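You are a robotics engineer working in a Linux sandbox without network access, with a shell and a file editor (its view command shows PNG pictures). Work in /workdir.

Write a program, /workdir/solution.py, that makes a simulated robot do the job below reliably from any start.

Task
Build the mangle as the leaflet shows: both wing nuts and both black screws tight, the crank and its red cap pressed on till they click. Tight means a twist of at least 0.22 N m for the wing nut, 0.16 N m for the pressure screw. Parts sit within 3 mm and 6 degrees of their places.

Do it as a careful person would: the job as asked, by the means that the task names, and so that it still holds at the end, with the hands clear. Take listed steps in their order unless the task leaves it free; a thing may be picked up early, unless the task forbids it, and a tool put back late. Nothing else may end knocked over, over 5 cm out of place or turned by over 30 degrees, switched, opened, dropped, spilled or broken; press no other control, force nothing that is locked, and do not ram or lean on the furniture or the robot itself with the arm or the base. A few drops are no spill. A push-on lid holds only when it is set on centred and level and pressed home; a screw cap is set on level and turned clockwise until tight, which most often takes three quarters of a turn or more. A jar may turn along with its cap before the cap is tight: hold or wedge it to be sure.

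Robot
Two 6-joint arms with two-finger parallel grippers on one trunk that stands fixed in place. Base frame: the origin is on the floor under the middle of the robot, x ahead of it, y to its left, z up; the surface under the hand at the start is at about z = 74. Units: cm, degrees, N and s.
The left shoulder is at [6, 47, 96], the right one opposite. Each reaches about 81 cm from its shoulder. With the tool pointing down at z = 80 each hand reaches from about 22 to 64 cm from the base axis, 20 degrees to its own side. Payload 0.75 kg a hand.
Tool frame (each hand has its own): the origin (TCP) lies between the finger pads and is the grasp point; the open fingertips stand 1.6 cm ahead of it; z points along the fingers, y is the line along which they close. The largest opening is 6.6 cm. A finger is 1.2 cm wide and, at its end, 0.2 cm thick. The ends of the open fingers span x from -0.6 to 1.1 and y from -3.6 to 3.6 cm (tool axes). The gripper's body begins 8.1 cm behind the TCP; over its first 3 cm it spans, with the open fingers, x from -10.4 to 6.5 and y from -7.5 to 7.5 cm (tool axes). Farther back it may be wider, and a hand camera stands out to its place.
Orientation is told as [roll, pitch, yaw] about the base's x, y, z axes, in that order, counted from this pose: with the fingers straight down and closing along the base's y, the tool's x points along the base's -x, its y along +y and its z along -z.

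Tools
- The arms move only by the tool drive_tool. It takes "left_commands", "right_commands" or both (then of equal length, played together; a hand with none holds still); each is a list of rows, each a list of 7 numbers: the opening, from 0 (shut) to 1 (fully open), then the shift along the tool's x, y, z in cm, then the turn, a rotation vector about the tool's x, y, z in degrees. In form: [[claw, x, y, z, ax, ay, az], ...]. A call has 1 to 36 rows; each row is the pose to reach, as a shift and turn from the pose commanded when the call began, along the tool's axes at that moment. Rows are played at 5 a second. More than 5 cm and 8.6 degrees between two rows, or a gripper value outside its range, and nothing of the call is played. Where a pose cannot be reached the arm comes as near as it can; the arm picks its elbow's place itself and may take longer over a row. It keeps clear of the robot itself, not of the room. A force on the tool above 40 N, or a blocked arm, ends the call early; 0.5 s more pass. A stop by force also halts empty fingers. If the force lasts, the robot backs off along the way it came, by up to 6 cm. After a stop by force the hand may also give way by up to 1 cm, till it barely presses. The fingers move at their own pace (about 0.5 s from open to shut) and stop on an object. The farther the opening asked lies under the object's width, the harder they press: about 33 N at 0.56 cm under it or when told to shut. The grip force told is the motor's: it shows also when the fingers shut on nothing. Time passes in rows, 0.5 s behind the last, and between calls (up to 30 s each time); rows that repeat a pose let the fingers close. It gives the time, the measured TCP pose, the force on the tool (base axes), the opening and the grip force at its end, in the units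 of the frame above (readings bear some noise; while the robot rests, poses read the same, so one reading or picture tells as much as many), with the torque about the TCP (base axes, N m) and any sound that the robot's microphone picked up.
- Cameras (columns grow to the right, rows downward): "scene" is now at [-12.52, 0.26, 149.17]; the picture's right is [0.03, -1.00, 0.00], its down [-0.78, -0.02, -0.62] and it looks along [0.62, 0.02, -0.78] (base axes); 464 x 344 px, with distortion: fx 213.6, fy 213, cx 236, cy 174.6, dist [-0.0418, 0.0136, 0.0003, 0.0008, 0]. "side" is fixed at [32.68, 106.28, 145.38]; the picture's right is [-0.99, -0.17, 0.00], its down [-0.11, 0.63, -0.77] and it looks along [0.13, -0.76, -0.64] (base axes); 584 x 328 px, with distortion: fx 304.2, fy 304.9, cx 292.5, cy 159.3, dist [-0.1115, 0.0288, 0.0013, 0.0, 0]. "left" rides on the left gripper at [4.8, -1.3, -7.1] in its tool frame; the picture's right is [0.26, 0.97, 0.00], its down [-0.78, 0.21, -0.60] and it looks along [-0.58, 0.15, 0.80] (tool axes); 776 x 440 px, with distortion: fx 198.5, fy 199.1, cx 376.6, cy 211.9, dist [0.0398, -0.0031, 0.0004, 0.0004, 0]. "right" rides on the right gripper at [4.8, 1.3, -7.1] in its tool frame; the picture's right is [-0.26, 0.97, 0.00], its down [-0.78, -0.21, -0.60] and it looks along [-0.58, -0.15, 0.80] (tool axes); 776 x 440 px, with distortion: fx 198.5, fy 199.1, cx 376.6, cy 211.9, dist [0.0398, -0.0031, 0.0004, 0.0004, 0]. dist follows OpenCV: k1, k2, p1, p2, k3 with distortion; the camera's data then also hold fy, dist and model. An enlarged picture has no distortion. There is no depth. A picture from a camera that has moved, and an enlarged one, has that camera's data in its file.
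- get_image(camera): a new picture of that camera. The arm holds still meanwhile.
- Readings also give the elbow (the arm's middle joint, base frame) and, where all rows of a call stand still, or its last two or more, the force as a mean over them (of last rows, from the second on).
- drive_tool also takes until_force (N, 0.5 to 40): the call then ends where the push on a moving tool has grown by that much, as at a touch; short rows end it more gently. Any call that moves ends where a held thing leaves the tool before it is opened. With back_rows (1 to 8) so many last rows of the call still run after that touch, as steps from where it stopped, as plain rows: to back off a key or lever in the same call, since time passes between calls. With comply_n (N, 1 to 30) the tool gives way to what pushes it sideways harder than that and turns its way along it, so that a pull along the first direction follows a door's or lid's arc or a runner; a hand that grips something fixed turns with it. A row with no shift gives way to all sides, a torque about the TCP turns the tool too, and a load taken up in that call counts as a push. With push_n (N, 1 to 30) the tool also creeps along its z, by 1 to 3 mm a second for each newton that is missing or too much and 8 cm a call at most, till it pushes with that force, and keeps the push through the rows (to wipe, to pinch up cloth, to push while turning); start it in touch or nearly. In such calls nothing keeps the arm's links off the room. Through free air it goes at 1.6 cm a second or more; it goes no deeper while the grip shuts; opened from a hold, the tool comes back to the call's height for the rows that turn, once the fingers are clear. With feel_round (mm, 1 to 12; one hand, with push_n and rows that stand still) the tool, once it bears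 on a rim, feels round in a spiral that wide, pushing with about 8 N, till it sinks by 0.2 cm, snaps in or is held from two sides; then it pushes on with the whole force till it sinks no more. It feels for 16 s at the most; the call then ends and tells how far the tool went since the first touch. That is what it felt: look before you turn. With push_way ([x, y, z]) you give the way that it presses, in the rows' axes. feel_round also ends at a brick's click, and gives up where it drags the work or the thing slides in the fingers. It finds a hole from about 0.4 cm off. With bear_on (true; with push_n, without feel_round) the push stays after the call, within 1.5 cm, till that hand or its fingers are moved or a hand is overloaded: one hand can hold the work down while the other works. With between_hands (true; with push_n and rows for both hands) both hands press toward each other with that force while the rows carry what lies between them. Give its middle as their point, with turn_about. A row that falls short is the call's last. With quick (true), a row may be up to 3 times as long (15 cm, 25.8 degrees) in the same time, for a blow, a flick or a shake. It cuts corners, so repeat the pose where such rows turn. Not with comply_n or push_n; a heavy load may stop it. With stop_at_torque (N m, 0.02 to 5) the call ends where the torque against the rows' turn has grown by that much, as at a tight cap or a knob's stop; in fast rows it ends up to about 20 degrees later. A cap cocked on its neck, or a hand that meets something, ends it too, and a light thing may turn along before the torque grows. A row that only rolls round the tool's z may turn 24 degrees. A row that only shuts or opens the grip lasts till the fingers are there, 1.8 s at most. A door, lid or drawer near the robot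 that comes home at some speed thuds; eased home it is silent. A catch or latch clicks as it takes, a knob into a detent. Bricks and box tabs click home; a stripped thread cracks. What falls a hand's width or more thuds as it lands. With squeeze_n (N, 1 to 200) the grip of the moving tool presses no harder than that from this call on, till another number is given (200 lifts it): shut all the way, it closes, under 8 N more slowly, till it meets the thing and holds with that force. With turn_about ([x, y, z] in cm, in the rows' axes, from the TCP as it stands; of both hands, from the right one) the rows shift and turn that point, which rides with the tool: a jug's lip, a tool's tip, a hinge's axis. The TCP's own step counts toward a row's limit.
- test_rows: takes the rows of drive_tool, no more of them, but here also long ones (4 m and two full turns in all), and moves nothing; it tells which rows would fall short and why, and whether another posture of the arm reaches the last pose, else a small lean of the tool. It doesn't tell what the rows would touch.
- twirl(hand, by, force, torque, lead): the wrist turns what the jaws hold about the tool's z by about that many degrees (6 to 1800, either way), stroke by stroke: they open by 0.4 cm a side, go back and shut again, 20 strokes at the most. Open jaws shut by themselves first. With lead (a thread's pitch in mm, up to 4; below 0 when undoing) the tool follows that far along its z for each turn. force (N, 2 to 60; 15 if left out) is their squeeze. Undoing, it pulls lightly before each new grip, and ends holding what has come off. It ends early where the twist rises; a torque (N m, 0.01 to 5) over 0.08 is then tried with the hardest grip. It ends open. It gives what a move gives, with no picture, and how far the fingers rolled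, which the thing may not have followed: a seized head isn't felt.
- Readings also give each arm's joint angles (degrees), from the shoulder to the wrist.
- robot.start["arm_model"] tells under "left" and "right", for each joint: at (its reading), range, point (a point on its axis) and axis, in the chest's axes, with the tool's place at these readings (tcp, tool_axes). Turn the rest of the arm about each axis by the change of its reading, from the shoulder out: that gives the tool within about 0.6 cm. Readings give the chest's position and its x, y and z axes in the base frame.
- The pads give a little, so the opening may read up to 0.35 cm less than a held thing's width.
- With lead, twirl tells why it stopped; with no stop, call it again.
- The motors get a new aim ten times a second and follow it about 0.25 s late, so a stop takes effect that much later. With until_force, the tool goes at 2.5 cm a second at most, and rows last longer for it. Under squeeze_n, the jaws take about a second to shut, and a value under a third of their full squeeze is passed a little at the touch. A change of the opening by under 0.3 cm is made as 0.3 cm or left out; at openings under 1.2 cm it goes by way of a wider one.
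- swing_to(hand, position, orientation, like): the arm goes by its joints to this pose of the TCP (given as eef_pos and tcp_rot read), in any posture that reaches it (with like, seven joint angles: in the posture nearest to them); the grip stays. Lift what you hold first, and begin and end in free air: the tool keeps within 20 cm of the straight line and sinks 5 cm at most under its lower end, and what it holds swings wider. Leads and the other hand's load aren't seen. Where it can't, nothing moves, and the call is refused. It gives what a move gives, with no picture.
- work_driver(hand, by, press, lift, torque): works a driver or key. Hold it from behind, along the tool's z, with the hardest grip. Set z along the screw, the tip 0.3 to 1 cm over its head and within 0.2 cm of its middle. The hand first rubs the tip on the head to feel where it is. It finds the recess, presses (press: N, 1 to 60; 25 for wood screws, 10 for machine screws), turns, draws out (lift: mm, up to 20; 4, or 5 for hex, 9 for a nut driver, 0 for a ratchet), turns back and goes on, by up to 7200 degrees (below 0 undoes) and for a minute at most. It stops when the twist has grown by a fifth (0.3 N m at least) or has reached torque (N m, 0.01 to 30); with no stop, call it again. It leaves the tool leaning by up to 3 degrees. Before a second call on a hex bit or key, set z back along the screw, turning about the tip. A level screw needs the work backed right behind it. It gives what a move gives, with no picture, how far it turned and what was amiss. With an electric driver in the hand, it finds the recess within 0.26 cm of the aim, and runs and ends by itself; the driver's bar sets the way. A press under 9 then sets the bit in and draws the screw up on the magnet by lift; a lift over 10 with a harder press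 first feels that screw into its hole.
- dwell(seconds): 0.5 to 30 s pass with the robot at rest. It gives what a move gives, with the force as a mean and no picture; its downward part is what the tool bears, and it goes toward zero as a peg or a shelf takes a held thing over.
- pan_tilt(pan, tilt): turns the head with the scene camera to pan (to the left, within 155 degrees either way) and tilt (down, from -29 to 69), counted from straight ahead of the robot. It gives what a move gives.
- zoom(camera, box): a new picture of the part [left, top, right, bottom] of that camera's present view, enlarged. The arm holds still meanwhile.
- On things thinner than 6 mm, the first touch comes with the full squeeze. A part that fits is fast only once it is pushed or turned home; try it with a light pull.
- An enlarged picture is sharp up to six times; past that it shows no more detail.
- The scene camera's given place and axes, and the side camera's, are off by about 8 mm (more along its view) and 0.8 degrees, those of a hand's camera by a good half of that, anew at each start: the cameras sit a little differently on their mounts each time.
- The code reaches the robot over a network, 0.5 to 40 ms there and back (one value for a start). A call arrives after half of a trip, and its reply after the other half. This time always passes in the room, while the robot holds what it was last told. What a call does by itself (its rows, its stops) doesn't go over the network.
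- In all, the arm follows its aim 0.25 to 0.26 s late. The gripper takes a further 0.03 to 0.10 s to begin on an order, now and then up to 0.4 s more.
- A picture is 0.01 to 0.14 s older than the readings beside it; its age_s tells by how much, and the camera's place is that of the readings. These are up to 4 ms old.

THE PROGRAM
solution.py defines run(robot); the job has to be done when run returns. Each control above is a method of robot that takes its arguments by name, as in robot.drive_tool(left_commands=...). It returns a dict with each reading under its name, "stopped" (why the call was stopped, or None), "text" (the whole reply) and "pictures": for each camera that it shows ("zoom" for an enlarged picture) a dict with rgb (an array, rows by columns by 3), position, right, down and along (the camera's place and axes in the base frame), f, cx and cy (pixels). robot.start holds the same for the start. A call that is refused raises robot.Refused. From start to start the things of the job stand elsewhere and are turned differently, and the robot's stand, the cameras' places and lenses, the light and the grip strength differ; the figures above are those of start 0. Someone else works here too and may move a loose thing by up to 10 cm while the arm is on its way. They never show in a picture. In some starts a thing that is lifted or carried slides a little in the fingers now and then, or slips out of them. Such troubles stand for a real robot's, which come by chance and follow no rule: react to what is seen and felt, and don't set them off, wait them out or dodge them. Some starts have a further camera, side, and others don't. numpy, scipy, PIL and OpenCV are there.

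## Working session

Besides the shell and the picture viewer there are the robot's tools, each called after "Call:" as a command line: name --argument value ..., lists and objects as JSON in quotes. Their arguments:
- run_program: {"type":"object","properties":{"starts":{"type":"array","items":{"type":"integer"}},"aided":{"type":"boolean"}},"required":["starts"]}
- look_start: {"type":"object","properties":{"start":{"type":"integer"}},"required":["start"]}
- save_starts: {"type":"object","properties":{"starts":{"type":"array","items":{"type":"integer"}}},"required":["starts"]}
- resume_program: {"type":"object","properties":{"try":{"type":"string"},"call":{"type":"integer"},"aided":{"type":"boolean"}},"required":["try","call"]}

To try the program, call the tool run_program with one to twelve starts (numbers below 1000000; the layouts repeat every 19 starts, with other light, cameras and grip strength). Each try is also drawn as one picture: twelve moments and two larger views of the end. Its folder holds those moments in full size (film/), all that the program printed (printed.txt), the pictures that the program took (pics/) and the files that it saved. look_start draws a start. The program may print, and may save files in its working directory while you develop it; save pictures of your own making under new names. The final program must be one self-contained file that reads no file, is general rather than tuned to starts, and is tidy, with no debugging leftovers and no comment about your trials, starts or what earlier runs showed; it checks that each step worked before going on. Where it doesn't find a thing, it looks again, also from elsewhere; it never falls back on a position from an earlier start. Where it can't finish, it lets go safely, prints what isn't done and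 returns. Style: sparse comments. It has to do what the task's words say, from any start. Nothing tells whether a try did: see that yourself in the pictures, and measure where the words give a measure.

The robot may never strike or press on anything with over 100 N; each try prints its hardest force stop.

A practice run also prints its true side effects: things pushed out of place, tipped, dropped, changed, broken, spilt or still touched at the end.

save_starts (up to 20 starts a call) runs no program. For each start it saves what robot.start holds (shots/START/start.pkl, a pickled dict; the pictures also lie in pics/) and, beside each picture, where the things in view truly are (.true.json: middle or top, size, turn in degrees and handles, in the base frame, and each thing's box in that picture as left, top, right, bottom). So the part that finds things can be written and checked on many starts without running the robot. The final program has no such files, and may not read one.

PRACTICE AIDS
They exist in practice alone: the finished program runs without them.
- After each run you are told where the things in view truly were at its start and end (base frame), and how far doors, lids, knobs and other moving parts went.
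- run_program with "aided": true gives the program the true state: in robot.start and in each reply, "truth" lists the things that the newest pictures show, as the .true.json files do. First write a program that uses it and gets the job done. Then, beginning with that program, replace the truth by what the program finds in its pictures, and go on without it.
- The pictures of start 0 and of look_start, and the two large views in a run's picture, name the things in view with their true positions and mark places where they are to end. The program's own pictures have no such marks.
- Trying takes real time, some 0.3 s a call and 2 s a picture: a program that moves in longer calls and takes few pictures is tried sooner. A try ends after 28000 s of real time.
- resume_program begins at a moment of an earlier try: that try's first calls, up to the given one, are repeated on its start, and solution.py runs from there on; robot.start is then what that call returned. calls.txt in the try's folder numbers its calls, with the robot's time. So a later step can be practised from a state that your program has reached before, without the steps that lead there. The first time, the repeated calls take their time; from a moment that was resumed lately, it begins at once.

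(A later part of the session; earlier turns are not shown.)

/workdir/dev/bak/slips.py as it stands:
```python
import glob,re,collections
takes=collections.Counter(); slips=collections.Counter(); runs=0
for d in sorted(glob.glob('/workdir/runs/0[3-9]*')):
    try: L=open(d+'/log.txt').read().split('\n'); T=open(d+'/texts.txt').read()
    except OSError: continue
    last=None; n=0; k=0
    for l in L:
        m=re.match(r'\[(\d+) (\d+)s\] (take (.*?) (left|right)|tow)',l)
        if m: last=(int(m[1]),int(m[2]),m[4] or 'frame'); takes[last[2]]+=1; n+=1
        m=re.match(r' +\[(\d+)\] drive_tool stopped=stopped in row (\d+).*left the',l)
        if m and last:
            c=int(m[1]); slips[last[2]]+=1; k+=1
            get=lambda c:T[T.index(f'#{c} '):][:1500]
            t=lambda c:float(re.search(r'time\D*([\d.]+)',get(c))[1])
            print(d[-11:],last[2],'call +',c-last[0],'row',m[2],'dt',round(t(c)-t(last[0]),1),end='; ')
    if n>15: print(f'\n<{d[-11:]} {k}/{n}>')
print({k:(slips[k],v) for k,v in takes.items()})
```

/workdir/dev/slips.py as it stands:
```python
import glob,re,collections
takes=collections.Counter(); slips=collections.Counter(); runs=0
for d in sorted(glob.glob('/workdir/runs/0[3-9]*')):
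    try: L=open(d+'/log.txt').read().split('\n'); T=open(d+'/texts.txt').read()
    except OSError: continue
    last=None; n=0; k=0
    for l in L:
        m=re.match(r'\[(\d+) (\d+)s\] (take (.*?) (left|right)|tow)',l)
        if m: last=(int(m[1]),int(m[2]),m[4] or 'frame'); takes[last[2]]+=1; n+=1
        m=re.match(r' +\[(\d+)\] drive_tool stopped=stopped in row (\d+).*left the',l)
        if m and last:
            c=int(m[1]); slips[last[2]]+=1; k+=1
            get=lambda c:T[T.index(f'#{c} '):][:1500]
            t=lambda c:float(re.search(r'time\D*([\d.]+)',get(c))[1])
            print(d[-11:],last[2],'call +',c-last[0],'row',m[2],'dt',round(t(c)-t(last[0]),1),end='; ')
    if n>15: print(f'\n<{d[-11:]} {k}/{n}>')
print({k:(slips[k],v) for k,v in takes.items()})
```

```bash
cd /workdir/dev; sed -n 330,640p job.py
```

```text
            thing.attach(frame, flat(*foot, yaw_of(inv(frame.T) @ thing.T)))
            before = yaw_of(inv(thing.T) @ arm.T)
            turns, tight = self.wind(thing, pads)
            total += turns
            self.log(f'turns {turns:.2f} {tight}')  #DBG
            arm.relax()
            arm.grip(wide)
            thing.seat = flat(*foot, yaw_of(inv(frame.T) @ arm.T) - before + 30 * (thing.name != 'screw'))
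            arm.line(self.above(arm, arm.T, 4.0))
            self.stack(arm)  #DBG
            return tight and (abs(total - expected) < 1 or self.seated(arm, thing, Seat(thing.seat, 0.7, 4.0), (0, -20, 20), 0.4))
        self.persist(thing, action, 'tighten')

    def rolled(self, T, angle):
        """A pose turned about the tool's axis so that the left arm's last joint is at an angle."""
        arm = self.left
        P = next(P for P in (T, T @ turn(0, 0, 90)) if arm.solve(P) is not None)
        return P @ turn(0, 0, angle - arm.chain.sign * arm.solve(P)[5])

    def stack(self, arm):  #DBG
        if 'truth' in arm.reply:  #DBG
            import harness  #DBG
            self.log('stack ' + harness.report(arm.reply['truth']))  #DBG

    def truth(self, arm, thing):  #DBG
        items = arm.reply.get('truth', [])  #DBG
        if items:  #DBG
            mid = apply(thing.T, (thing.kind.low + thing.kind.high) / 2) + (self.world.frame.T[:3, 3] * (-1, -1, 0))  #DBG
            frame = [x['centre'] for x in items if 'frame' in x['name']]  #DBG
            for x in items:  #DBG
                off = np.array(x['centre']) - np.array(frame[0]) * (1, 1, 0) - mid if frame else np.ones(3) * 9  #DBG
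                if np.linalg.norm(off) < 1.5 and abs(max(x['size']) - max(thing.kind.high - thing.kind.low)) < 0.4:  #DBG
                    self.log(f'     truth {x["name"]} off {self.world.frame.T[:3, :3].T @ off} yaw {x["yaw"]} tilt {x["tilt"]}')  #DBG


# ---------------------------------------------------------------- the leaflet's steps

class Job(Fitter):
    def prepare(self):
        frame, bar, pan = self.world.frame, self.loose('top bar'), self.loose('pan')
        ahead = state_of(frame.T) - (max(frame.T[0, 3] - 35, 0), 0, 0)
        self.park(bar, ahead)
        if not self.seatings(pan, PAN_SEAT):
            self.bring(pan, grasps('pan'))
            self.park(pan, ahead)
            self.walk_frame()

    def put_pan(self):
        """The pan goes in by one corner first, which finds the corner of the rim."""
        arm, frame, pan, plan = self.left, self.world.frame, self.loose('pan'), None

        def action():
            nonlocal plan
            if plan is None or not pan.carried_by(arm):
                plan = self.fetch(pan, PAN_SEAT, rehearse=True)
                if plan is None:
                    return False
            arm.travel(self.aim(pan, shift(0, -14, 3) @ plan.T))
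            self.sight_in(arm, pan)
            k = np.sign((plan.T @ inv(pan.seat))[0, 2])
            corner = shift(k * 8.5, -5, FLOOR)

            def at(inward, height, tilt):
                lean = corner @ turn(4.5 * tilt, 3.2 * k * tilt, 0) @ inv(corner)
                return self.aim(pan, shift(-k * inward, inward, height) @ lean @ plan.T)
            arm.trace([shift(*-y * frame.T[:3, 1]) @ at(0.45, 1.8, 1) for y in np.linspace(13, 0, 7)])
            self.sight_in(arm, pan)
            arm.settle(at(0.45, 0.9, 1), 0.15, tries=2)
            for step in ((0.45, 0.0, 1), (-0.5, 0.0, 1), (-0.5, -0.1, 0)):
                arm.trace([blend(arm.T, at(*step), s) for s in (0.25, 0.5, 0.75, 1)], False)
                self.log(f'  pan {step} {frame.T[:3, :3].T @ (arm.T - at(0, 0, step[2]))[:3, 3]} f {arm.force}')  #DBG
            self.release(arm, pan, plan.T, 4.0)
            done = self.seated(arm, pan, plan)
            arm.line(shift(*-12 * frame.T[:3, 1]) @ arm.T)
            return done
        self.persist(pan, action, 'put in')

    def put_pair(self, name, z, *args, **options):
        for k in SIDES:
            self.fit(name, Seat(shift(k * WALL_X, 0, z), *args, **options), self.let_down)

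    def put_brass(self):
        self.put_pair('brass bearing', SLOT_FOOT, POST_TOP - SLOT_FOOT, 16.0, 6.0, (0.65, 0.2))

    def put_rollers(self):
        def finish(arm, roller, seat, goal):
            """The drive roller is left at the stop against which the crank will press it."""
            self.lower(arm, goal, 0.1)
            goal = pose(-0.3 * self.axes(seat)[0]) @ goal
            arm.line(raised(goal, 0.1), 0.15, False)
            return self.let_down(arm, roller, replace(seat, T=shift(-0.3, 0, 0) @ seat.T), goal)
        self.fit('drive roller', Seat(shift(0.07, 0, DRIVE_Z), 1.3, 15.5, play=(0.65, 0.1)), finish)
        self.fit('blue roller', Seat(shift(0, 0, PRESS_Z), 2.5, 11.5, play=(0.3, 0.5)), self.let_down)

    def put_red(self):
        self.put_pair('red bearing', RED_Z, POST_TOP - RED_Z, 10.6, 2.4, (0.65, 0.2))

    def put_springs(self):
        self.put_pair('spring', SPRING_Z, 1.2, 8.4, 0.6, (0.45, 0.45), bite=0.55)

    def put_buttons(self):
        self.put_pair('button', BUTTON_Z, 0.72, 6.3, 0.4, (0.45, 0.45), bite=0.4)

    def put_bar(self):
        frame, studs = self.world.frame, [(k * WALL_X, k * STUD_Y, 0) for k in SIDES]
        self.fit('top bar', Seat(shift(0, 0, POST_TOP), STUD_TOP - POST_TOP, 6.0, points=studs, aside=(7, -6.5, 0, 0)), self.let_down)
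        frame.shape, frame.merged = TOPPED_FRAME, self.world.all('top bar')

    def put_nuts(self):
        frame = self.world.frame

        def adjust(nut, seat):
            yaw = yaw_of(inv(frame.T) @ self.rolled(self.aim(nut, seat.T), -90) @ nut.seat)
            return replace(seat, T=flat(*seat.T[:3, 3], yaw))

        def finish(arm, nut, seat, goal):
            arm.line(raised(goal, 0.45), 0.25, False)
            self.tighten(nut, seat.T[:3, 3])
            return True
        for k in SIDES:
            self.fit('wing nut', Seat(shift(k * WALL_X, k * STUD_Y, BAR_TOP), STUD_TOP - BAR_TOP, 5.0, play=(0.45, 0.45), bite=0.7), finish, adjust)

    def plan_carry(self, screw, holes):
        """The arm, the grasp and the seat for standing a screw in the first of some holes that can be reached, or None."""
        frame, cloud = self.world.frame, self.world.cloud([screw])
        if screw.T[2, 2] > 0.99:
            candidates = [G for lean in LEANS + (54, 62) for G in shifting_grasps('screw', screw.T, lean)]
        else:
            candidates = turning_grasps('screw', screw.T, [0])
        every = [(value, arm, G, opening) for arm in (self.left, self.right) for value, G, opening in self.options(arm, screw, candidates)
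                 if arm.solve(raised(screw.T @ G, 4), slack=0.8) is not None]
        for hole in holes:
            found = []
            for value, arm, G, opening in every:
                for spin in range(0, 360, 20):
                    T = hole @ turn(0, 0, spin)
                    there = self.rate(arm, frame.T @ T @ G, cloud, opening, hover=4.0)
                    if there is not None and arm.solve(raised(frame.T @ T @ G, 4.5), slack=1) is not None:
                        found.append((value + there + (arm is self.left), arm, G, opening, T))
            if found:
                return max(found, key=lambda f: f[0])[1:]
        return None

    def stand_screw(self, screw, holes):
        """Leaves a screw standing in the first of some holes; it goes by way of another, or of the table, if no arm reaches that far."""
        arm, T = None, None

        def action():
            nonlocal arm, T
            if arm is None or not screw.carried_by(arm):
                plan = self.plan_carry(screw, holes)
                if plan is None:
                    self.shift_thing(screw, lambda place: self.options(self.left, screw, turning_grasps('screw', place, [0]), place, True))
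                    return False
                arm, G, opening, T = plan
                self.log(f'carry by {arm.side} lean {angle(G[:3, 2], -EZ):.0f} to {T[:3, 3]}')  #DBG
                if not self.take(arm, screw, G, opening):
                    return False
            seat = Seat(T, BAR_TOP - SCREW_LOOSE, 4.2, play=(0.45, 0.45), bite=0.7)
            goal = self.thread(arm, screw, seat)
            if goal is None:
                if not self.suits(arm, screw, seat):
                    self.put_back(arm, screw)
                return False
            self.lower(arm, goal, -0.1)
            self.release(arm, screw, T, 3.0)
            return self.seated(arm, screw, seat, (0, -20, 20)) and gap(T, holes[0])[0] < 1
        self.persist(screw, action, 'put in')

    def put_screws(self):
        holes = [shift(k * WALL_X, 0, SCREW_LOOSE) for k in SIDES]
        for n in range(2):
            screw = self.loose('screw')
            self.stand_screw(screw, holes[n:])
            self.tighten(screw, np.r_[screw.seat[:2, 3], SCREW_TIGHT])

    def put_boards(self):
        """A board is set on its pins with the tongue raised, so that the hand keeps clear of the rollers and the bar."""
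        for k in (1, -1):
            T, holes = flat(0, k * BRACKET_PIN_Y, BRACKET_TOP, 90 + 90 * k), [(j * WALL_X, 0, 0) for j in SIDES]

            def finish(arm, board, seat, goal):
                self.holds(arm, board)  #DBG
                self.release(arm, board, T)
                arm.line(self.hovering(goal, replace(seat, hover=7.0)))
                return self.seated(arm, board, seat)
            self.fit('board', Seat(T @ shift(0, 0, 0.7) @ turn(16, 0, 0), 0.85, 4.0, 0.4, (0.9, 0.45), holes, aside=(0, 3.2 * k, 0.5, 14 * (k > 0)), bite=0.55), finish)

    def put_crank(self):
        self.fit('crank', Seat(shift(COLLAR_X, 0, DRIVE_Z) @ turn(0, 90, 0), 3.1, 6.5, play=(0.5, 0.6), level=True, aside=(0, 2, 1.5, 0)), self.press_home)

    def put_cap(self):
        T = shift(COLLAR_X + HUB, 0, DRIVE_Z) @ turn(0, 90, 0) @ turn(0, 0, 90)
        self.fit('cap', Seat(T, 1.45, 5.0, play=(0.5, 0.6), level=True, aside=(0, 0, 2.5, 0), bite=0.7), self.press_home)

    def button_offset(self, k):
        """How far a button is off the middle between its posts, as seen from the side."""
        arm, frame = self.left if k < 0 else self.right, self.world.frame
        button = max(self.world.all('button'), key=lambda b: k * b.seat[0, 3])
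        button.seat, at = shift(k * WALL_X, 0, BUTTON_Z - 0.1), apply(frame.T, (k * WALL_X, 0, 14))
        self.face(arm, at, 15, 60, bearing=yaw_of(frame.T) + 90 * (k + 1))
        self.locate(arm)
        sight = arm.look(at, 3.5)
        fit = self.world.track(sight, button, spread(0.1, 0.3, 0.06, 3, 1.5, 0.1), 0.45)
        offset = apply(inv(frame.T) @ sight.camera @ fit.T, (0, 0, 0.75))[1]
        self.log(f'button {k} {fit.score:.2f} n {fit.count} {offset:.2f} {rotvec(inv(frame.T) @ sight.camera @ fit.T)}', sight, [button], fit)  #DBG
        self.stack(arm)  #DBG
        return offset

    def cage_roller(self, y):
        """Closes the fingers lightly round the blue roller, astride the bar, with their middle at a place across the frame."""
        arm, frame, cage = self.left, self.world.frame, grasp(0, y, PRESS_Z + 0.55, 0, 4)
        self.use(arm)
        arm.travel(raised(frame.T @ cage, 9.5), 5.0)
        self.locate(arm)
        goal = frame.T @ cage
        arm.line(raised(goal, 1.0))
        for _ in range(5):
            arm.line(goal)
            arm.send([arm.command])
            if (np.abs((inv(goal) @ arm.T)[:3, 3]) < (0.4, 0.04, 0.25)).all():
                break
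        arm.grip(0, 4)
        self.log(f'caged {y:.2f} {_} {rotvec(arm.T @ inv(goal))[2]:.1f} {frame.T[:3, :3].T @ (arm.T - goal)[:3, 3]} o {arm.opening} {arm.reply["left_finger_force"]}')  #DBG
        arm.grip(5.0)
        arm.line(raised(goal, 9.5))

    def level_bearing(self, k):
        """Presses two fingertips on the ledge that a red bearing makes outside its wall."""
        frame, opening = self.world.frame, 3.2
        cloud = self.world.cloud([t for t in self.world.things if t.name in IN_SLOTS])
        presses = [upright(k * (WALL_X + 0.7), 0, SPRING_Z + 0.2, 90 + 90 * k, lean) @ shift(0.15, 0, -TIP) for lean in (30, 38, 46)]
        ways = [(self.rate(arm, backed(frame.T @ P, 2), cloud, opening), arm, P) for arm in (self.left, self.right) for P in presses]
        ways = [way for way in ways if way[0] is not None]
        if not ways:
            raise Barred
        _, arm, P = max(ways, key=lambda way: way[0])
        self.use(arm)
        arm.travel(backed(frame.T @ P, 7), 4.6)
        self.locate(arm)
        goal, arm.claw = frame.T @ P, opening / OPEN
        arm.line(backed(raised(goal, 0.6), 1.5))
        arm.settle(backed(raised(goal, 0.6), 0.5), 0.1, tries=3)
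        arm.line(raised(goal, 0.6), 0.25, False)
        arm.line(raised(goal, -0.1), 0.25, False)
        for force in (3, 7):
            arm.push(raised(goal, self.height(arm, goal) - 0.05), -EZ, force)
            self.log(f'caged {k} {arm.side} {force} {frame.T[:3, :3].T @ (arm.T - goal)[:3, 3]} f {arm.force}')  #DBG
        arm.line(backed(raised(goal, 0.6), 1.0), 0.5, False)
        arm.line(backed(goal, 7))

    def right_springs(self):
        """The blue roller tends to lie off the crest of the other, and so to lever its springs against the posts."""
        aim, pressed = 0.0, False
        for attempt in range(14):
            offsets = np.array([self.button_offset(k) for k in SIDES])
            worst = np.abs(offsets).argmax()
            side = np.sign(offsets[worst])
            if abs(offsets[worst]) < (0.21 if attempt < 8 else 0.26):
                return
            pressed = side * offsets[1 - worst] < (-0.15 if pressed else 0.2)
            try:
                if pressed:
                    self.level_bearing(SIDES[worst])
                else:
                    aim = side * (min(side * aim + 0.07, 0.4) if side * aim > 0 else 0.15)
                    self.cage_roller(aim)
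            except (Bump, Barred):
                self.back_off()
        raise Trouble('the springs still lean')

    def withdraw(self):
        """Sets down what a hand still holds, and takes the hands out of the way."""
        for arm in sorted((self.left, self.right), key=lambda a: a is not self.busy):
            with suppress(Exception):
                for thing in [t for t in self.world.things if t.host is arm]:
                    self.put_back(arm, thing)
            with suppress(Exception):
                if arm.reply[arm.side + '_finger_force'] > 3:
                    arm.grip(arm.opening + 1.0)
                    arm.line(backed(arm.T, 3))
            with suppress(Exception):
                self.stand_aside(arm)


STEPS = (('survey', 'finding the parts'), ('prepare', 'making room'), ('put_pan', 'drip pan'),
         ('walk_frame', 'bringing the frame within reach'), ('put_brass', 'brass bearings'), ('put_rollers', 'rollers'),
         ('put_red', 'red bearings'), ('put_springs', 'springs'), ('put_buttons', 'buttons'), ('put_bar', 'top bar'),
         ('put_nuts', 'wing nuts'), ('put_screws', 'pressure screws'), ('put_boards', 'feed boards'),
         ('put_crank', 'crank'), ('put_cap', 'red cap'), ('right_springs', 'setting the springs upright'))


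def run(robot):
    job = Job(robot)
    for n, (step, _) in enumerate(STEPS):
        try:
            getattr(job, step)()
        except Exception as trouble:
            print(f'Stopped ({trouble!r}). Not done: ' + ', '.join(what for _, what in STEPS[n:]) + '.')
            break
    else:
        print('The mangle is built.')
    job.withdraw()
```

```bash
cd /workdir/dev; cat world.py
```

```text
from shapes import *

# ---------------------------------------------------------------- what is where

DECK = np.array([(17.6, y, z) for y in range(-68, 69) for z in (78, 81, 83.8)]
                + [(6 + r * math.cos(a), k * 47 + r * math.sin(a), z) for k in (1, -1) for a in np.arange(-1.6, 1.7, 0.1)
                   for r, z in ((14.5, 78), (13, 83.8), (11, 87), (8, 91), (7, 95))])
SLOP = np.diag([0.05, 0.05, 0.05, 0.1, 0.1, 0.1]) ** 2
LARGE = [['frame'], ['top bar'], ['blue roller'], ['pan'], ['drive roller']]
SMALL = [['board'], ['block'], ['crank'], ['red bearing'], ['cap'], ['brass bearing'], ['button'], ['spring', 'wing nut']]


class Trouble(Exception):
    pass


class Lost(Exception):
    """A thing has left the hand, or is not where it was."""


class Bump(Exception):
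    """An arm has been stopped on its way."""


class Barred(Trouble):
    """An arm cannot get where it is to go."""


class Mark:
    """A place on the table where a thing has lain still."""

    def __init__(self, T):
        self.T = T


class Thing:
    """A thing lies at a mark, sits at a place in another thing, or is in a hand."""

    def __init__(self, name, T):
        self.name, self.kind = name, KINDS[name]
        self.shape, self.merged = self.kind.shape, []
        self.source = self.grasp = None
        self.lay(T)

    def lay(self, T):
        self.mark, self.host, self.seat = Mark(T), None, None

    def attach(self, host, seat):
        self.mark, self.host, self.seat = None, host, seat

    @property
    def T(self):
        return self.mark.T if self.host is None else self.host.T @ self.seat

    def within(self, other):
        return self is other or isinstance(self.host, Thing) and self.host.within(other)

    def carried_by(self, arm):
        return self.host is arm is not None or isinstance(self.host, Thing) and self.host.carried_by(arm)


class Head:
    """The scene camera, with the error of its mount."""
    sigmas, fix = np.array([0.8, 0.8, 1.2, 0.8, 0.8, 0.8]), np.eye(4)

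    def __init__(self):
        self.errors, self.doubt = np.zeros(6), np.diag(self.sigmas ** 2)

    def forward(self, told):
        return told @ twist(self.errors)

    def rates(self, told):
        return np.eye(6)


class Sight:
    """A picture, the rig that bore the camera, and the camera's pose on that rig."""

    def __init__(self, view, rig, q, lens, screens=()):
        self.view, self.rig, self.q, self.lens, self.screens = view, rig, q, lens, list(screens)

    @property
    def camera(self):
        return self.rig.fix @ self.rig.forward(self.q) @ self.lens


def levelled(T, like):
    """A pose put at the height and the tilt of another."""
    return pose((*T[:2, 3], like[2, 3]), swivel(T[:3, :3] @ like[2, :3], EZ) @ T[:3, :3])


def grounded(T, eye, like):
    """A pose moved along the line of sight to the height of another, and levelled."""
    return levelled(pose(eye + (T[:3, 3] - eye) * (like[2, 3] - eye[2]) / (T[2, 3] - eye[2]), T[:3, :3]), like)


def stitch(whole, tiles, scale=8.0, low=(16, -58), high=(94, 104)):
    """Joins pictures taken from one point into one that looks straight down."""
    eye = whole.told[:3, 3]
    w, h = round((high[1] - low[1]) * scale), round((high[0] - low[0]) * scale)
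    v, u = np.mgrid[:h, :w].reshape(2, -1)
    points = np.c_[high[0] - v / scale, high[1] - u / scale, np.full(w * h, TABLE)]
    total, weights, base = np.zeros((h, w, 3), np.float32), np.full((h, w, 1), 1e-9, np.float32), None
    for view in [whole] + tiles:
        uv = view.project(apply(inv(view.told), points)).reshape(h, w, 2).astype(np.float32)
        image = cv2.remap(view.rgb, uv, None, cv2.INTER_CUBIC).astype(np.float32)
        edge = np.minimum(uv, np.float32((view.w - 1, view.h - 1)) - uv).min(2)
        weight = ramp(edge, 2, 30)[..., None] ** 2
        if base is None:
            base, weight = image, weight * 1e-3
        else:
            fair = (edge > 8) & (base.min(2) > 70) & (np.maximum(base, image).max(2) < 240)
            if fair.sum() > 500:
                image *= np.median(base[fair] / (image[fair] + 0.5), axis=0)
        total += weight * image
        weights += weight
    return dict(rgb=np.clip(total / weights, 0, 255).astype(np.uint8), f=scale * (eye[2] - TABLE), position=eye,
                cx=(high[1] - eye[1]) * scale + 0.5, cy=(high[0] - eye[0]) * scale + 0.5, right=-EY, down=-EX, along=-EZ)


def table_tint(view, camera):
    """The table's colour in a picture, or None if little of the table is in it."""
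    uv = np.mgrid[0:view.w:4, 0:view.h:4].reshape(2, -1).T
    d = view.rays(uv) @ camera[:3, :3].T
    p = camera[:3, 3] + d * ((TABLE - camera[2, 3]) / d[:, 2:])
    uv = uv[(d[:, 2] < 0) & (p[:, 0] > 27) & (p[:, 0] < 62) & (p[:, 1] > -30) & (p[:, 1] < 70)]
    chroma, light = view.chroma[uv[:, 1], uv[:, 0]], view.light[uv[:, 1], uv[:, 0]]
    return np.median(chroma[light > np.median(light)], axis=0) if len(uv) > 300 else None


class World:
    def __init__(self):
        self.things, self.sightings = [], []
        self.head = Head()
        self.top, self.hidden, self.backdrop = None, np.array([[0, 0, 99.0]]), np.zeros((0, 3))

    def all(self, name):
        return [t for t in self.things if t.name == name]

    @property
    def frame(self):
        return self.all('frame')[0]

    def parts_of(self, thing):
        return [t for t in self.things if t.within(thing)]

    def screens(self, sight, skip=()):
        """All that may stand between a camera and a thing, in the camera's frame."""
        back = inv(sight.camera)
        return sight.screens + [(t.shape, back @ t.T) for t in self.things if t not in skip]

    def outline_table(self, sight):
        """The table's edges are the first long straight lines outward from its middle."""
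        view = sight.view
        edges = np.minimum(tinted_norm(cv2.morphologyEx(view.smooth, cv2.MORPH_GRADIENT, np.ones((5, 5)))), 30)

        def lines(out, distances, along, slope):
            out, side = rot((0, 0, slope)) @ out, rot((0, 0, slope + 90)) @ out
            p = distances[:, None, None] * out + along[:, None] * side + TABLE * EZ
            uv = view.project(apply(inv(sight.camera), p.reshape(-1, 3))).reshape(len(distances), -1, 2)
            return np.percentile(cv2.remap(edges, uv.astype(np.float32), None, cv2.INTER_LINEAR, borderValue=30), 15, axis=1)

        sides = ((-EX, np.arange(-33, -17, 0.2), np.arange(-65, 30.0)), (EY, np.arange(62, 106, 0.2), np.arange(-68, -30.0)),
                 (-EY, np.arange(25, 60, 0.2), np.arange(30, 68.0)))
        slope = max(np.arange(-4, 4.1, 0.25), key=lambda slope: lines(*sides[0], slope).sum())
        self.top = np.array([(1, 0, -84)] + [(*(rot((0, 0, slope)) @ out)[:2], -distances[found.argmax() if found.any() else -1] - 0.2)
                                            for out, distances, along in sides
                                            for found in [lines(out, distances, along, slope) > 9]])

    def cloud(self, skip=(), arm=None):
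        """Points on all things, but for some and for what an arm carries."""
        return np.vstack([apply(t.T, t.kind.cloud) for t in self.things if t not in skip and not t.carried_by(arm)]
                         + [self.backdrop, DECK])

    def inland(self, points):
        """How far points lie inside the table's edge, and outside the stretch that the leaflet hides."""
        points = np.atleast_2d(points)[:, :2]
        inside, outside = ((points @ planes[:, :2].T + planes[:, 2]).max(1) for planes in (self.top, self.hidden))
        return np.minimum(-inside, outside)

    def outline_leaflet(self, sight):
        """What stands pale and unknown behind the frame is the leaflet."""
        plan = Plan(sight.view, sight.camera, (52, 22), np.array([40, 82]), TABLE, 2, self.screens(sight))
        pale = (plan.like('table') < 0.5) & (plan.like('cream') + plan.like('white') > 0.7)
        points = np.argwhere(cv2.morphologyEx(pale.astype(np.uint8), cv2.MORPH_OPEN, np.ones((3, 3))))[:, ::-1]
        points = points / plan.scale + plan.corner
        local = apply(inv(self.frame.T), np.c_[points, np.zeros(len(points))])
        points = points[(local[:, 1] > 9) & (np.abs(points[:, 1] - self.frame.T[1, 3] * points[:, 0] / self.frame.T[0, 3]) < 32)]
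        if len(points) > 100:
            hull = ConvexHull(points)
            self.hidden = hull.equations - (0, 0, 1.0)
            columns = np.round(points[:, 1] / 1.5)
            self.backdrop = np.array([(points[columns == c, 0].min() + 0.5, 1.5 * c, TABLE + z)
                                      for c in np.unique(columns) for z in np.arange(0, 32, 1.5)])

    def leeway(self, sight, X, shift_sigma, yaw_sigma):
        """What is known beforehand of a thing that lies on the table at X in the camera's frame."""
        A = carry(inv(sight.lens @ X))
        J = sight.rig.rates(sight.q)
        up = carry(pose(R=(sight.camera @ X)[:3, :3].T))
        loose = up @ np.diag([shift_sigma, shift_sigma, 0.06, 0.2, 0.2, yaw_sigma]) ** 2 @ up.T
        return np.linalg.inv(A @ (J @ sight.rig.doubt @ J.T + SLOP) @ A.T + loose)

    def polish(self, sight, kind, T, others, spread_cm=0.6):
        """Fits the edges of a thing that lies near T."""
        X = inv(sight.camera) @ T
        prior = self.leeway(sight, X, spread_cm, 6 if kind.period or abs(T[2, 2]) < 0.99 else 0.5)
        reach = int(np.clip(spread_cm * sight.view.f[0] / apply(X, kind.shape.middle)[2], 4, 24))
        return refine(sight.view, kind.shape, X, prior, others, (reach, max(3, reach // 2), 3))

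    def track(self, sight, thing, prior, radius):
        """Fits a thing that is thought to be within radius (cm) of where it is believed to be."""
        X, view, others = inv(sight.camera) @ thing.T, sight.view, self.screens(sight, [thing, *thing.merged])
        pixels = radius * view.f[0] / max(np.linalg.norm(apply(X, thing.shape.middle)), 5)
        starts = [X] + ([T for _, T in slide(view, thing.shape, X, pixels, others, 3)] if pixels > 7 else [])
        reach = int(np.clip(pixels / 2, 6, 20))
        fits = [refine(view, thing.shape, T, prior, others, (reach, reach // 2 + 1, 3), X) for T in starts]
        return max(fits, key=lambda f: f.score * min(f.count, 0.7 * fits[0].count + 1))

    def find(self, sight, kind, middle, half, skip=(), yaws=None, rest=None):
        """The likeliest thing of a kind in a stretch of table: its score and its fit."""
        others, rest = self.screens(sight, skip), kind.rests[0] if rest is None else rest
        shape, half = kind.shape, np.broadcast_to(half, 2).astype(float)
        period = kind.period if abs(rest[2, 2]) > 0.99 else 360
        step = 0 if not period else 30 if kind.size < 2.5 else 15 if kind.size < 6 else 8
        angles = [0] if not period else np.arange(0, period, step) if yaws is None else yaws
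        centre = apply(rest, shape.middle)
        plan = Plan(sight.view, sight.camera, middle, half + 1.5 * kind.size + 3, centre[2], 8 if kind.size < 6 else 3, others)
        mass = cv2.GaussianBlur(plan.like(kind.colour) * plan.known, (0, 0), min(0.4 * kind.size, 2) * plan.scale)
        cells, found = np.ceil(half / 7).astype(int), []
        for cell in np.ndindex(*cells):
            at, reach = middle[:2] + half * ((2 * np.array(cell) + 1) / cells - 1), (half / cells).max()
            a, b = (np.maximum((at + k * reach - plan.corner) * plan.scale, 0).astype(int) for k in (-1, 1))
            if mass[a[1]:b[1] + 1, a[0]:b[0] + 1].max() > 0.1:
                poses = [flat(*at, 0, yaw) @ shift(-centre[0], -centre[1], 0) @ rest for yaw in angles]
                tries = sorted((plan.match(shape, T, reach) for T in poses), key=lambda m: -m[0])
                found += [m for m in tries[:3] if self.inland(m[1][:3, 3])[0] > 0]
        best = (0.0, None)
        for _, T in sorted(found, key=lambda m: -m[0])[:5]:
            poses = [pose(T[:3, 3], rot((0, 0, a * step)) @ T[:3, :3]) for a in ((-0.33, 0, 0.33) if step else (0,))]
            fill, T = max((plan.match(shape, P, 0.3 * kind.size + 0.5) for P in poses), key=lambda m: m[0])
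            fit = self.polish(sight, kind, T, others, 0.3 + 0.03 * kind.size)
            fit.fill, fit.rest = fill, rest
            score = math.sqrt(max(fill, 0) * fit.score)
            if score > best[0]:
                best = (score, fit)
        return best

    def touches(self, thing, T):
        return cKDTree(self.cloud(self.parts_of(thing))).query(apply(T, thing.kind.cloud))[0].min() < 0.9

    def search(self, sights, thing, middle, half):
        """Looks for a thing however it lies, on the table or on another, and takes the best match as its place; gives the score."""
        kind, own, found = thing.kind, self.parts_of(thing), []
        for sight, lift, rest in product(sights, (0, 1.7), kind.rests):
            score, fit = self.find(sight, kind, middle, half, own, rest=shift(0, 0, lift) @ rest)
            T = grounded(sight.camera @ fit.T, sight.camera[:3, 3], fit.rest) if fit else None
            if score > 0.27 and (not lift or thing.name != 'frame' and self.touches(thing, T)):
                tries = [self.find(other, kind, apply(T, kind.shape.middle), 0.4, own, [0], pose(T[2, 3] * EZ, T[:3, :3]))
                         for other in sights if other is not sight] + [(score, fit)]
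                value = sum(max(f.fill, 0) * f.score ** 2 * f.count for _, f in tries if f)
                found.append((value * (1 + 0.05 * (rest[2, 2] > 0.99) - 0.03 * lift), max(s for s, _ in tries), T))
        _, score, T = max(found, key=lambda f: f[0], default=(0, 0.0, thing.T))
        self.values = sorted(((round(v), round(float(T[2, 2]), 2), round(float(T[2, 3]) - 74, 1)) for v, _, T in found), reverse=True)[:5]  #DBG
        thing.lay(T @ turn(0, 0, 180) if thing.name == 'frame' and T[0, 1] < 0 else T)
        return score

    def find_perch(self, sight, thing):
        """Fits a thing that may lean on others in all its freedom."""
        kind, others = thing.kind, self.screens(sight, self.parts_of(thing))
        X, middle = inv(sight.camera) @ thing.T, shift(*kind.shape.middle)
        a, b = np.minimum(120 / (kind.high - kind.low)[1::-1], 20)
        fits = [refine(sight.view, kind.shape, X @ middle @ turn(*tilt, 0) @ inv(middle), spread(0.8, 0.8, 0.8, a, b, 5), others, (20, 10, 5, 3))
                for tilt in ((0, 0), (a, 0), (-a, 0), (0, b), (0, -b))]
        fit = max(fits, key=lambda f: f.score)
        if fit.score > self.polish(sight, kind, thing.T, others).score + 0.08:
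            thing.lay(sight.camera @ fit.T)

    def note(self, sight, thing, fit):
        """Records a sighting of a thing on the table, and betters the calibration with all sightings."""
        X = sight.lens @ fit.T
        A = carry(inv(X))
        ray = np.r_[inv(fit.T)[:3, 3], 0, 0, 0] * (0.002 + 0.015 / thing.kind.size)
        cover = np.linalg.inv(fit.info / 6 + np.eye(6) * 1e-3) + A @ SLOP @ A.T + np.outer(ray, ray)
        self.sightings.append((sight.rig, sight.q, X, A, np.linalg.inv(cover), thing.mark))

    def sighted(self, mark):
        return any(s[5] is mark for s in self.sightings)

    def calibrate(self, rounds=2):
        rigs, marks = ({id(s[k]): s[k] for s in self.sightings} for k in (0, 5))
        sizes = [len(r.sigmas) for r in rigs.values()] + [3] * len(marks)
        where = {key: np.arange(a, a + n) for key, a, n in zip([*rigs, *marks], np.cumsum([0] + sizes), sizes)}
        for _ in range(rounds):
            H, g = np.eye(sum(sizes)) * 1e-3, np.zeros(sum(sizes))
            for key, rig in rigs.items():
                H[where[key], where[key]] += 1 / rig.sigmas ** 2
                g[where[key]] -= rig.errors / rig.sigmas ** 2
            for rig, q, X, A, W, mark in self.sightings:
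                r = untwist(inv(mark.T) @ rig.forward(q) @ X)
                across = carry(pose(R=mark.T[:3, :3].T))[:, [0, 1, 5]]
                J, i = np.c_[A @ rig.rates(q), -across], np.r_[where[id(rig)], where[id(mark)]]
                JW = J.T @ W / math.sqrt(1 + r @ W @ r / 16)
                H[np.ix_(i, i)] += JW @ J
                g[i] -= JW @ r
            doubt = np.linalg.inv(H)
            x = doubt @ g
            for key, rig in rigs.items():
                rig.errors, rig.doubt = rig.errors + x[where[key]], doubt[np.ix_(where[key], where[key])]
            for key, mark in marks.items():
                dx, dy, yaw = x[where[key]]
                mark.T = pose(mark.T[:3, 3] + (dx, dy, 0), rot((0, 0, yaw)) @ mark.T[:3, :3])

    def take_stock(self, sight, groups=LARGE + SMALL, middle=np.array([48.0, 22.0]), half=(26, 72)):
        """Finds the things that are not yet known."""
        for group in groups:
            while True:
                names = [n for n in group if len(self.all(n)) < KINDS[n].count]
                tries = [(*self.find(sight, KINDS[n], middle, half), n) for n in names if n != 'drive roller']
                for blue in self.all('blue roller') if names == ['drive roller'] else []:
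                    yaws = yaw_of(blue.T) + np.array([0, 180])
                    tries = [(*self.find(sight, KINDS[names[0]], apply(blue.T, (0, k * 7.5, 0)), 2, yaws=yaws), names[0])
                             for k in (1, -1)]
                score, fit, name = max(tries, key=lambda t: t[0], default=(0, None, None))
                if score < 0.3:
                    break
                self.add(sight, name, fit)

    def add(self, sight, name, fit):
        T = grounded(sight.camera @ fit.T, sight.camera[:3, 3], fit.rest)
        if name == 'frame' and T[0, 1] < 0:
            T, fit.T, fit.info = T @ turn(0, 0, 180), fit.T @ turn(0, 0, 180), carry(turn(0, 0, 180)) @ fit.info @ carry(turn(0, 0, 180))
        thing = Thing(name, T)
        self.things.append(thing)
        self.note(sight, thing, fit)
        if name == 'block':
            for k in (1, -1):
                self.things.append(Thing('screw', T))
                self.things[-1].attach(thing, shift(k * SCREW_X, 0, SCREW_REST))
        if name == 'drive roller' and self.all('blue roller'):
            self.things.append(Thing('rack', levelled(pose((T + self.all('blue roller')[0].T)[:3, 3] / 2, T[:3, :3]), shift(0, 0, TABLE))))
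        return thing
```

```bash
cd /workdir/dev; cat shapes.py | sed -n 60,200p; python slips.py | tail -30
```

```text
    more, holes = ([s + (0, 0, POST_TOP) for s in part] if topped else [] for part in bar_parts())
    return Shape(solids + more, holes, step=0.25, only=lambda p: p[:, 2] > 0.9,
                 colours=['green'] * (len(solids) - 4) + ['steel'] * 4 + ['green'] * len(more))


def cheeks():
    """A bearing: two notched flanges and the web between them."""
    r, zc = 0.66, 1.82
    arc = [(r * math.cos(a), zc - r * math.sin(a)) for a in np.radians([0, 30, 60, 90])]
    half = [slab(0.79, 1.18, [(0.98, 2.2), (1.9, 2.2), (1.9, 0), (r, 0), (r, 1.86)])]
    half += [slab(0.79, 1.18, [a, b, (b[0], 0), (a[0], 0)]) for a, b in zip(arc, arc[1:])]
    return mirrored(mirrored(half, 1), 0) + [box(-0.79, 0.79, -0.745, 0.745, 0.01, 1.08)]


def lying(profile, n=24):
    return lathe(profile, n=n)[:, [2, 0, 1]]


def roller_shape(colour, end):
    body = lying([(-8.5, 1.9), (-8.4, 2.0), (8.4, 2.0), (8.5, 1.9)])
    steel = [lying([(-12.4, 0.48), (-12.28, 0.6), (end - 0.12, 0.6), (end, 0.48)], 16)]
    if end > 13:
        steel += [lying([(a, r), (b, r)], 16) for a, b, r in ((-9.0, -8.5, 1.0), (8.5, 9.0, 1.0), (11.85, 12.45, 0.9))]
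    return Shape([body] + steel, step=0.15, colours=[colour] + ['steel'] * len(steel))


def pan_shape():
    def rim(x, y, r, z):
        return np.array([(sx * (x - r) + r * math.cos(a), sy * (y - r) + r * math.sin(a), z)
                         for k, (sx, sy) in enumerate(((1, 1), (-1, 1), (-1, -1), (1, -1)))
                         for a in (k + np.arange(4) / 3) * np.pi / 2])
    return Shape([np.vstack([rim(8.45, 4.95, 0.45, 0), rim(8.48, 4.98, 0.45, 1.98)])], [rim(8.23, 4.73, 0.25, 1.981)],
                 step=0.2, colours='white')


def bar_parts():
    rib = np.array([(k * x, y, z) for k in (1, -1) for y in (0.5, -0.5)
                    for x, z in ((7.8, BAR), (7.8, 1.6), (5.5, 2.22), (2.5, 2.5), (0.1, 2.58))])
    holes = [ring(k * WALL_X, j * STUD_Y, BAR + 0.001, 0.44, 12) for k in (1, -1) for j in (-1, 0, 1)]
    return mirrored([box(9.2, 11.8, -4.6, 4.6, 0, BAR)], 0) + [box(-9.2, 9.2, -1.3, 1.3, 0, BAR), rib], holes


def board_shape():
    tongue = slab(-8.52, 8.52, [(1.97, 0), (3.98, 0), (3.98, 0.58), (2.9, 0.97), (1.97, 0.97)])
    return Shape([box(-11.8, 11.8, -1.79, 1.98, 0, 0.97), tongue],
                 [ring(k * WALL_X, 0, 0.971, 0.37, 12) for k in (1, -1)], step=0.15, colours='wood')


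def nut_shape():
    wing = np.array([(x, y, z) for y in (-0.17, 0.17)
                     for x, z in ((0.7, 0.23), (1.61, 0.79), (1.7, 1.95), (1.22, 1.95), (0.61, 1.17))])
    return Shape([lathe([(0, 0.81), (1.17, 0.81)])] + mirrored([wing], 0), [ring(0, 0, 1.171, 0.44)],
                 step=0.08, colours='steel')


KNOB_Z, KNOB_TOP = 4.9, 6.02


def screw_shape():
    lobe = np.array([(k * (x - d), j * y, z) for z, d in ((KNOB_Z, 0), (KNOB_TOP - 0.12, 0), (KNOB_TOP, 0.12))
                     for x, y in ((1.58, 0.12), (1.45, 0.36), (1.12, 0.65)) for k in (1, -1) for j in (1, -1)])
    return Shape([apply(turn(0, 0, 60 * k), lobe) for k in range(3)] + [lathe([(0, 0.26), (0.12, 0.38), (KNOB_Z, 0.38)], n=12)],
                 step=0.1, colours=['black'] * 3 + ['steel'])


HUB = 1.6


def crank_shape():
    grip = lathe([(0.95, 0.68), (3.0, 1.03), (6.25, 1.03), (6.8, 0.6)], 4.76, 0, 24)
    return Shape([lathe([(0, 1.2), (HUB, 1.2)], n=24), box(0, 5.3, -0.78, 0.78, 0, 0.95), grip],
                 [ring(0, 0, HUB + 0.001, 0.64)], step=0.1, colours=['green', 'green', 'wood'])


def resting_poses(shape, centre, period):
    """The ways in which a thing comes to rest on the table, other than upright."""
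    planes, found = ConvexHull(shape.vertices).equations, []
    heights = -planes @ np.r_[centre, 1]
    for plane, height in sorted(zip(planes, heights), key=lambda p: p[1]):
        n = plane[:3]
        azimuth = wrap(math.degrees(math.atan2(n[1], n[0])) - 10, period) + 10 if period and abs(n[2]) < 0.999 else 0
        R = rot((0, angle(n, -EZ), 0)) @ rot((0, 0, -azimuth))
        stable = (planes @ np.r_[centre + height * n, 1]).max() < 1e-6 and height < heights.min() + 1.2
        alike = np.ptp(np.sort(shape.vertices @ R[2]) - np.sort(shape.vertices[:, 2])) < 0.03
        if stable and not alike and all(angle(R[2], T[2, :3]) > 17 for T in [np.eye(4)] + found):
            found.append(pose((0, 0, TABLE - plane[3]), R))
    return found


class Kind:
    """A sort of thing: its shape, the colour to look for, the turn after which it repeats, its heights at rest."""

    def __init__(self, shape, colour, period, count=1, heights=(0.0,), tumbles=True):
        self.shape, self.colour, self.period, self.count = shape, colour, period, count
        self.low, self.high = shape.vertices.min(0), shape.vertices.max(0)
        self.size = np.linalg.norm((self.high - self.low)[:2]) / 2
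        self.boxes = [(s.min(0), s.max(0)) for s in (shape.solids if self.size > 5 else [shape.vertices])]
        grid = np.stack(np.meshgrid(*[np.linspace(a + 0.05, b - 0.05, math.ceil((b - a) / 1.1) + 1)
                                      for a, b in zip(self.low, self.high)]), -1).reshape(-1, 3)
        points = np.vstack([shape.vertices, shape.points, grid[shape.contains(grid)]])
        self.cloud = points[np.unique(np.round(points / 0.6), axis=0, return_index=True)[1]]
        self.rests = [shift(0, 0, TABLE + height) for height in heights]
        if tumbles:
            hulls = [ConvexHull(solid) for solid in shape.solids]
            centre = np.average([h.points[h.vertices].mean(0) for h in hulls], 0, [h.volume for h in hulls])
            self.rests += resting_poses(shape, centre, period)
        self.on_table = [n for n, T in enumerate(self.rests) if apply(T, shape.vertices)[:, 2].min() < TABLE + 0.1]


SCREW_X, SCREW_REST = 3.05, 0.6
KINDS = {
    'frame': Kind(frame_shape(), 'green', 180, tumbles=False),
    'top bar': Kind(Shape(*bar_parts(), step=0.15, colours='green'), 'green', 180, tumbles=False),
    'blue roller': Kind(roller_shape('blue', 12.4), 'blue', 180, 1, (2.8, 2.0), False),
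    'drive roller': Kind(roller_shape('cream', 15.3), 'cream', 360, 1, (2.8, 2.0), False),
    'rack': Kind(Shape(mirrored([box(4.6, 6.4, -6.3, 6.3, 0, 1.8)], 0) + [box(-4.6, 4.6, -0.6, 0.6, 0, 0.7)],
                       colours='wood'), 'wood', 180, tumbles=False),
    'board': Kind(board_shape(), 'wood', 360, 2, tumbles=False),
    'pan': Kind(pan_shape(), 'white', 180, tumbles=False),
    'block': Kind(Shape([box(-5, 5, -2, 2, 0, 3)], step=0.15, colours='wood'), 'wood', 180, tumbles=False),
    'screw': Kind(screw_shape(), 'black', 60, 2, (SCREW_REST,)),
    'crank': Kind(crank_shape(), 'green', 360),
    'red bearing': Kind(Shape([s * (1, 1, -1) + (0, 0, 2.2) for s in cheeks()]
                              + [lathe([(2.19, 0.6), (3.2, 0.6), (3.4, 0.4)])], step=0.1, colours='red'), 'red', 180, 2),
    'cap': Kind(Shape([lathe([(0, 1.07), (1.25, 1.07), (1.36, 0.9), (1.45, 0.5)], n=24)],
                      [ring(0, 0, -0.001, r)[::-1] for r in (0.62, 1.07)], step=0.08, colours='red', creases=False), 'red', 0),
    'brass bearing': Kind(Shape(cheeks(), step=0.1, colours='brass'), 'brass', 180, 2),
    'button': Kind(Shape([lathe([(0.72, 1.1), (1.4, 1.1), (1.5, 1.0)], n=24), lathe([(0, 0.42), (0.2, 0.62), (0.72, 0.62)])],
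                         [ring(0, 0, 1.501, 1.03)] + [ring(0, 0, z, r)[::-1] for z, r in ((-0.001, 0.42), (0.719, 0.64), (0.719, 1.1))],
                         step=0.08, colours='brass', creases=False), 'brass', 0, 2),
    'spring': Kind(Shape([lathe([(0, 0.85), (0.12, 0.97), (2.7, 0.97), (2.82, 0.85)], n=24)], step=0.08, colours='steel',
                         creases=False), 'steel', 0, 2),
    'wing nut': Kind(nut_shape(), 'steel', 180, 2),
}
TOPPED_FRAME = frame_shape(True)
</062_start8 0/57>

</062_start9 0/43>

</063_start8 0/22>
065_start11 top bar call + 1 row 2 dt -77.6; 
<065_start11 1/42>
065_start12 frame call + 4 row 6 dt -151.6; 065_start12 frame call + 4 row 6 dt -200.5; 065_start12 board call + 2 row 8 dt -1627.9; 
<065_start12 3/79>

<065_start15 0/40>

<065_start17 0/40>

<069_start13 0/24>
069_start14 blue roller call + 2 row 1 dt -534.5; 069_start14 blue roller call + 2 row 1 dt -602.0; 
<069_start14 2/48>
069_start16 blue roller call + 2 row 1 dt -460.5; 069_start16 spring call + 2 row 6 dt -667.0; 
<069_start16 2/50>
069_start18 frame call + 1 row 2 dt -218.1; 
<069_start18 1/17>
/070_start1 button call + 2 row 15 dt -130.4; /070_start1 red bearing call + 2 row 29 dt -266.0; 
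</070_start1 2/35>

</070_start2 0/16>

</071_start1 0/25>

</071_start2 0/32>
{'red bearing': (1, 55), 'frame': (4, 625), 'brass bearing': (1, 58), 'drive roller': (0, 19), 'blue roller': (3, 20), 'spring': (1, 58), 'button': (1, 61), 'top bar': (1, 35), 'wing nut': (0, 64), 'screw': (1, 23), 'board': (2, 25), 'crank': (0, 31), 'cap': (0, 27), 'pan': (2, 53)}
```

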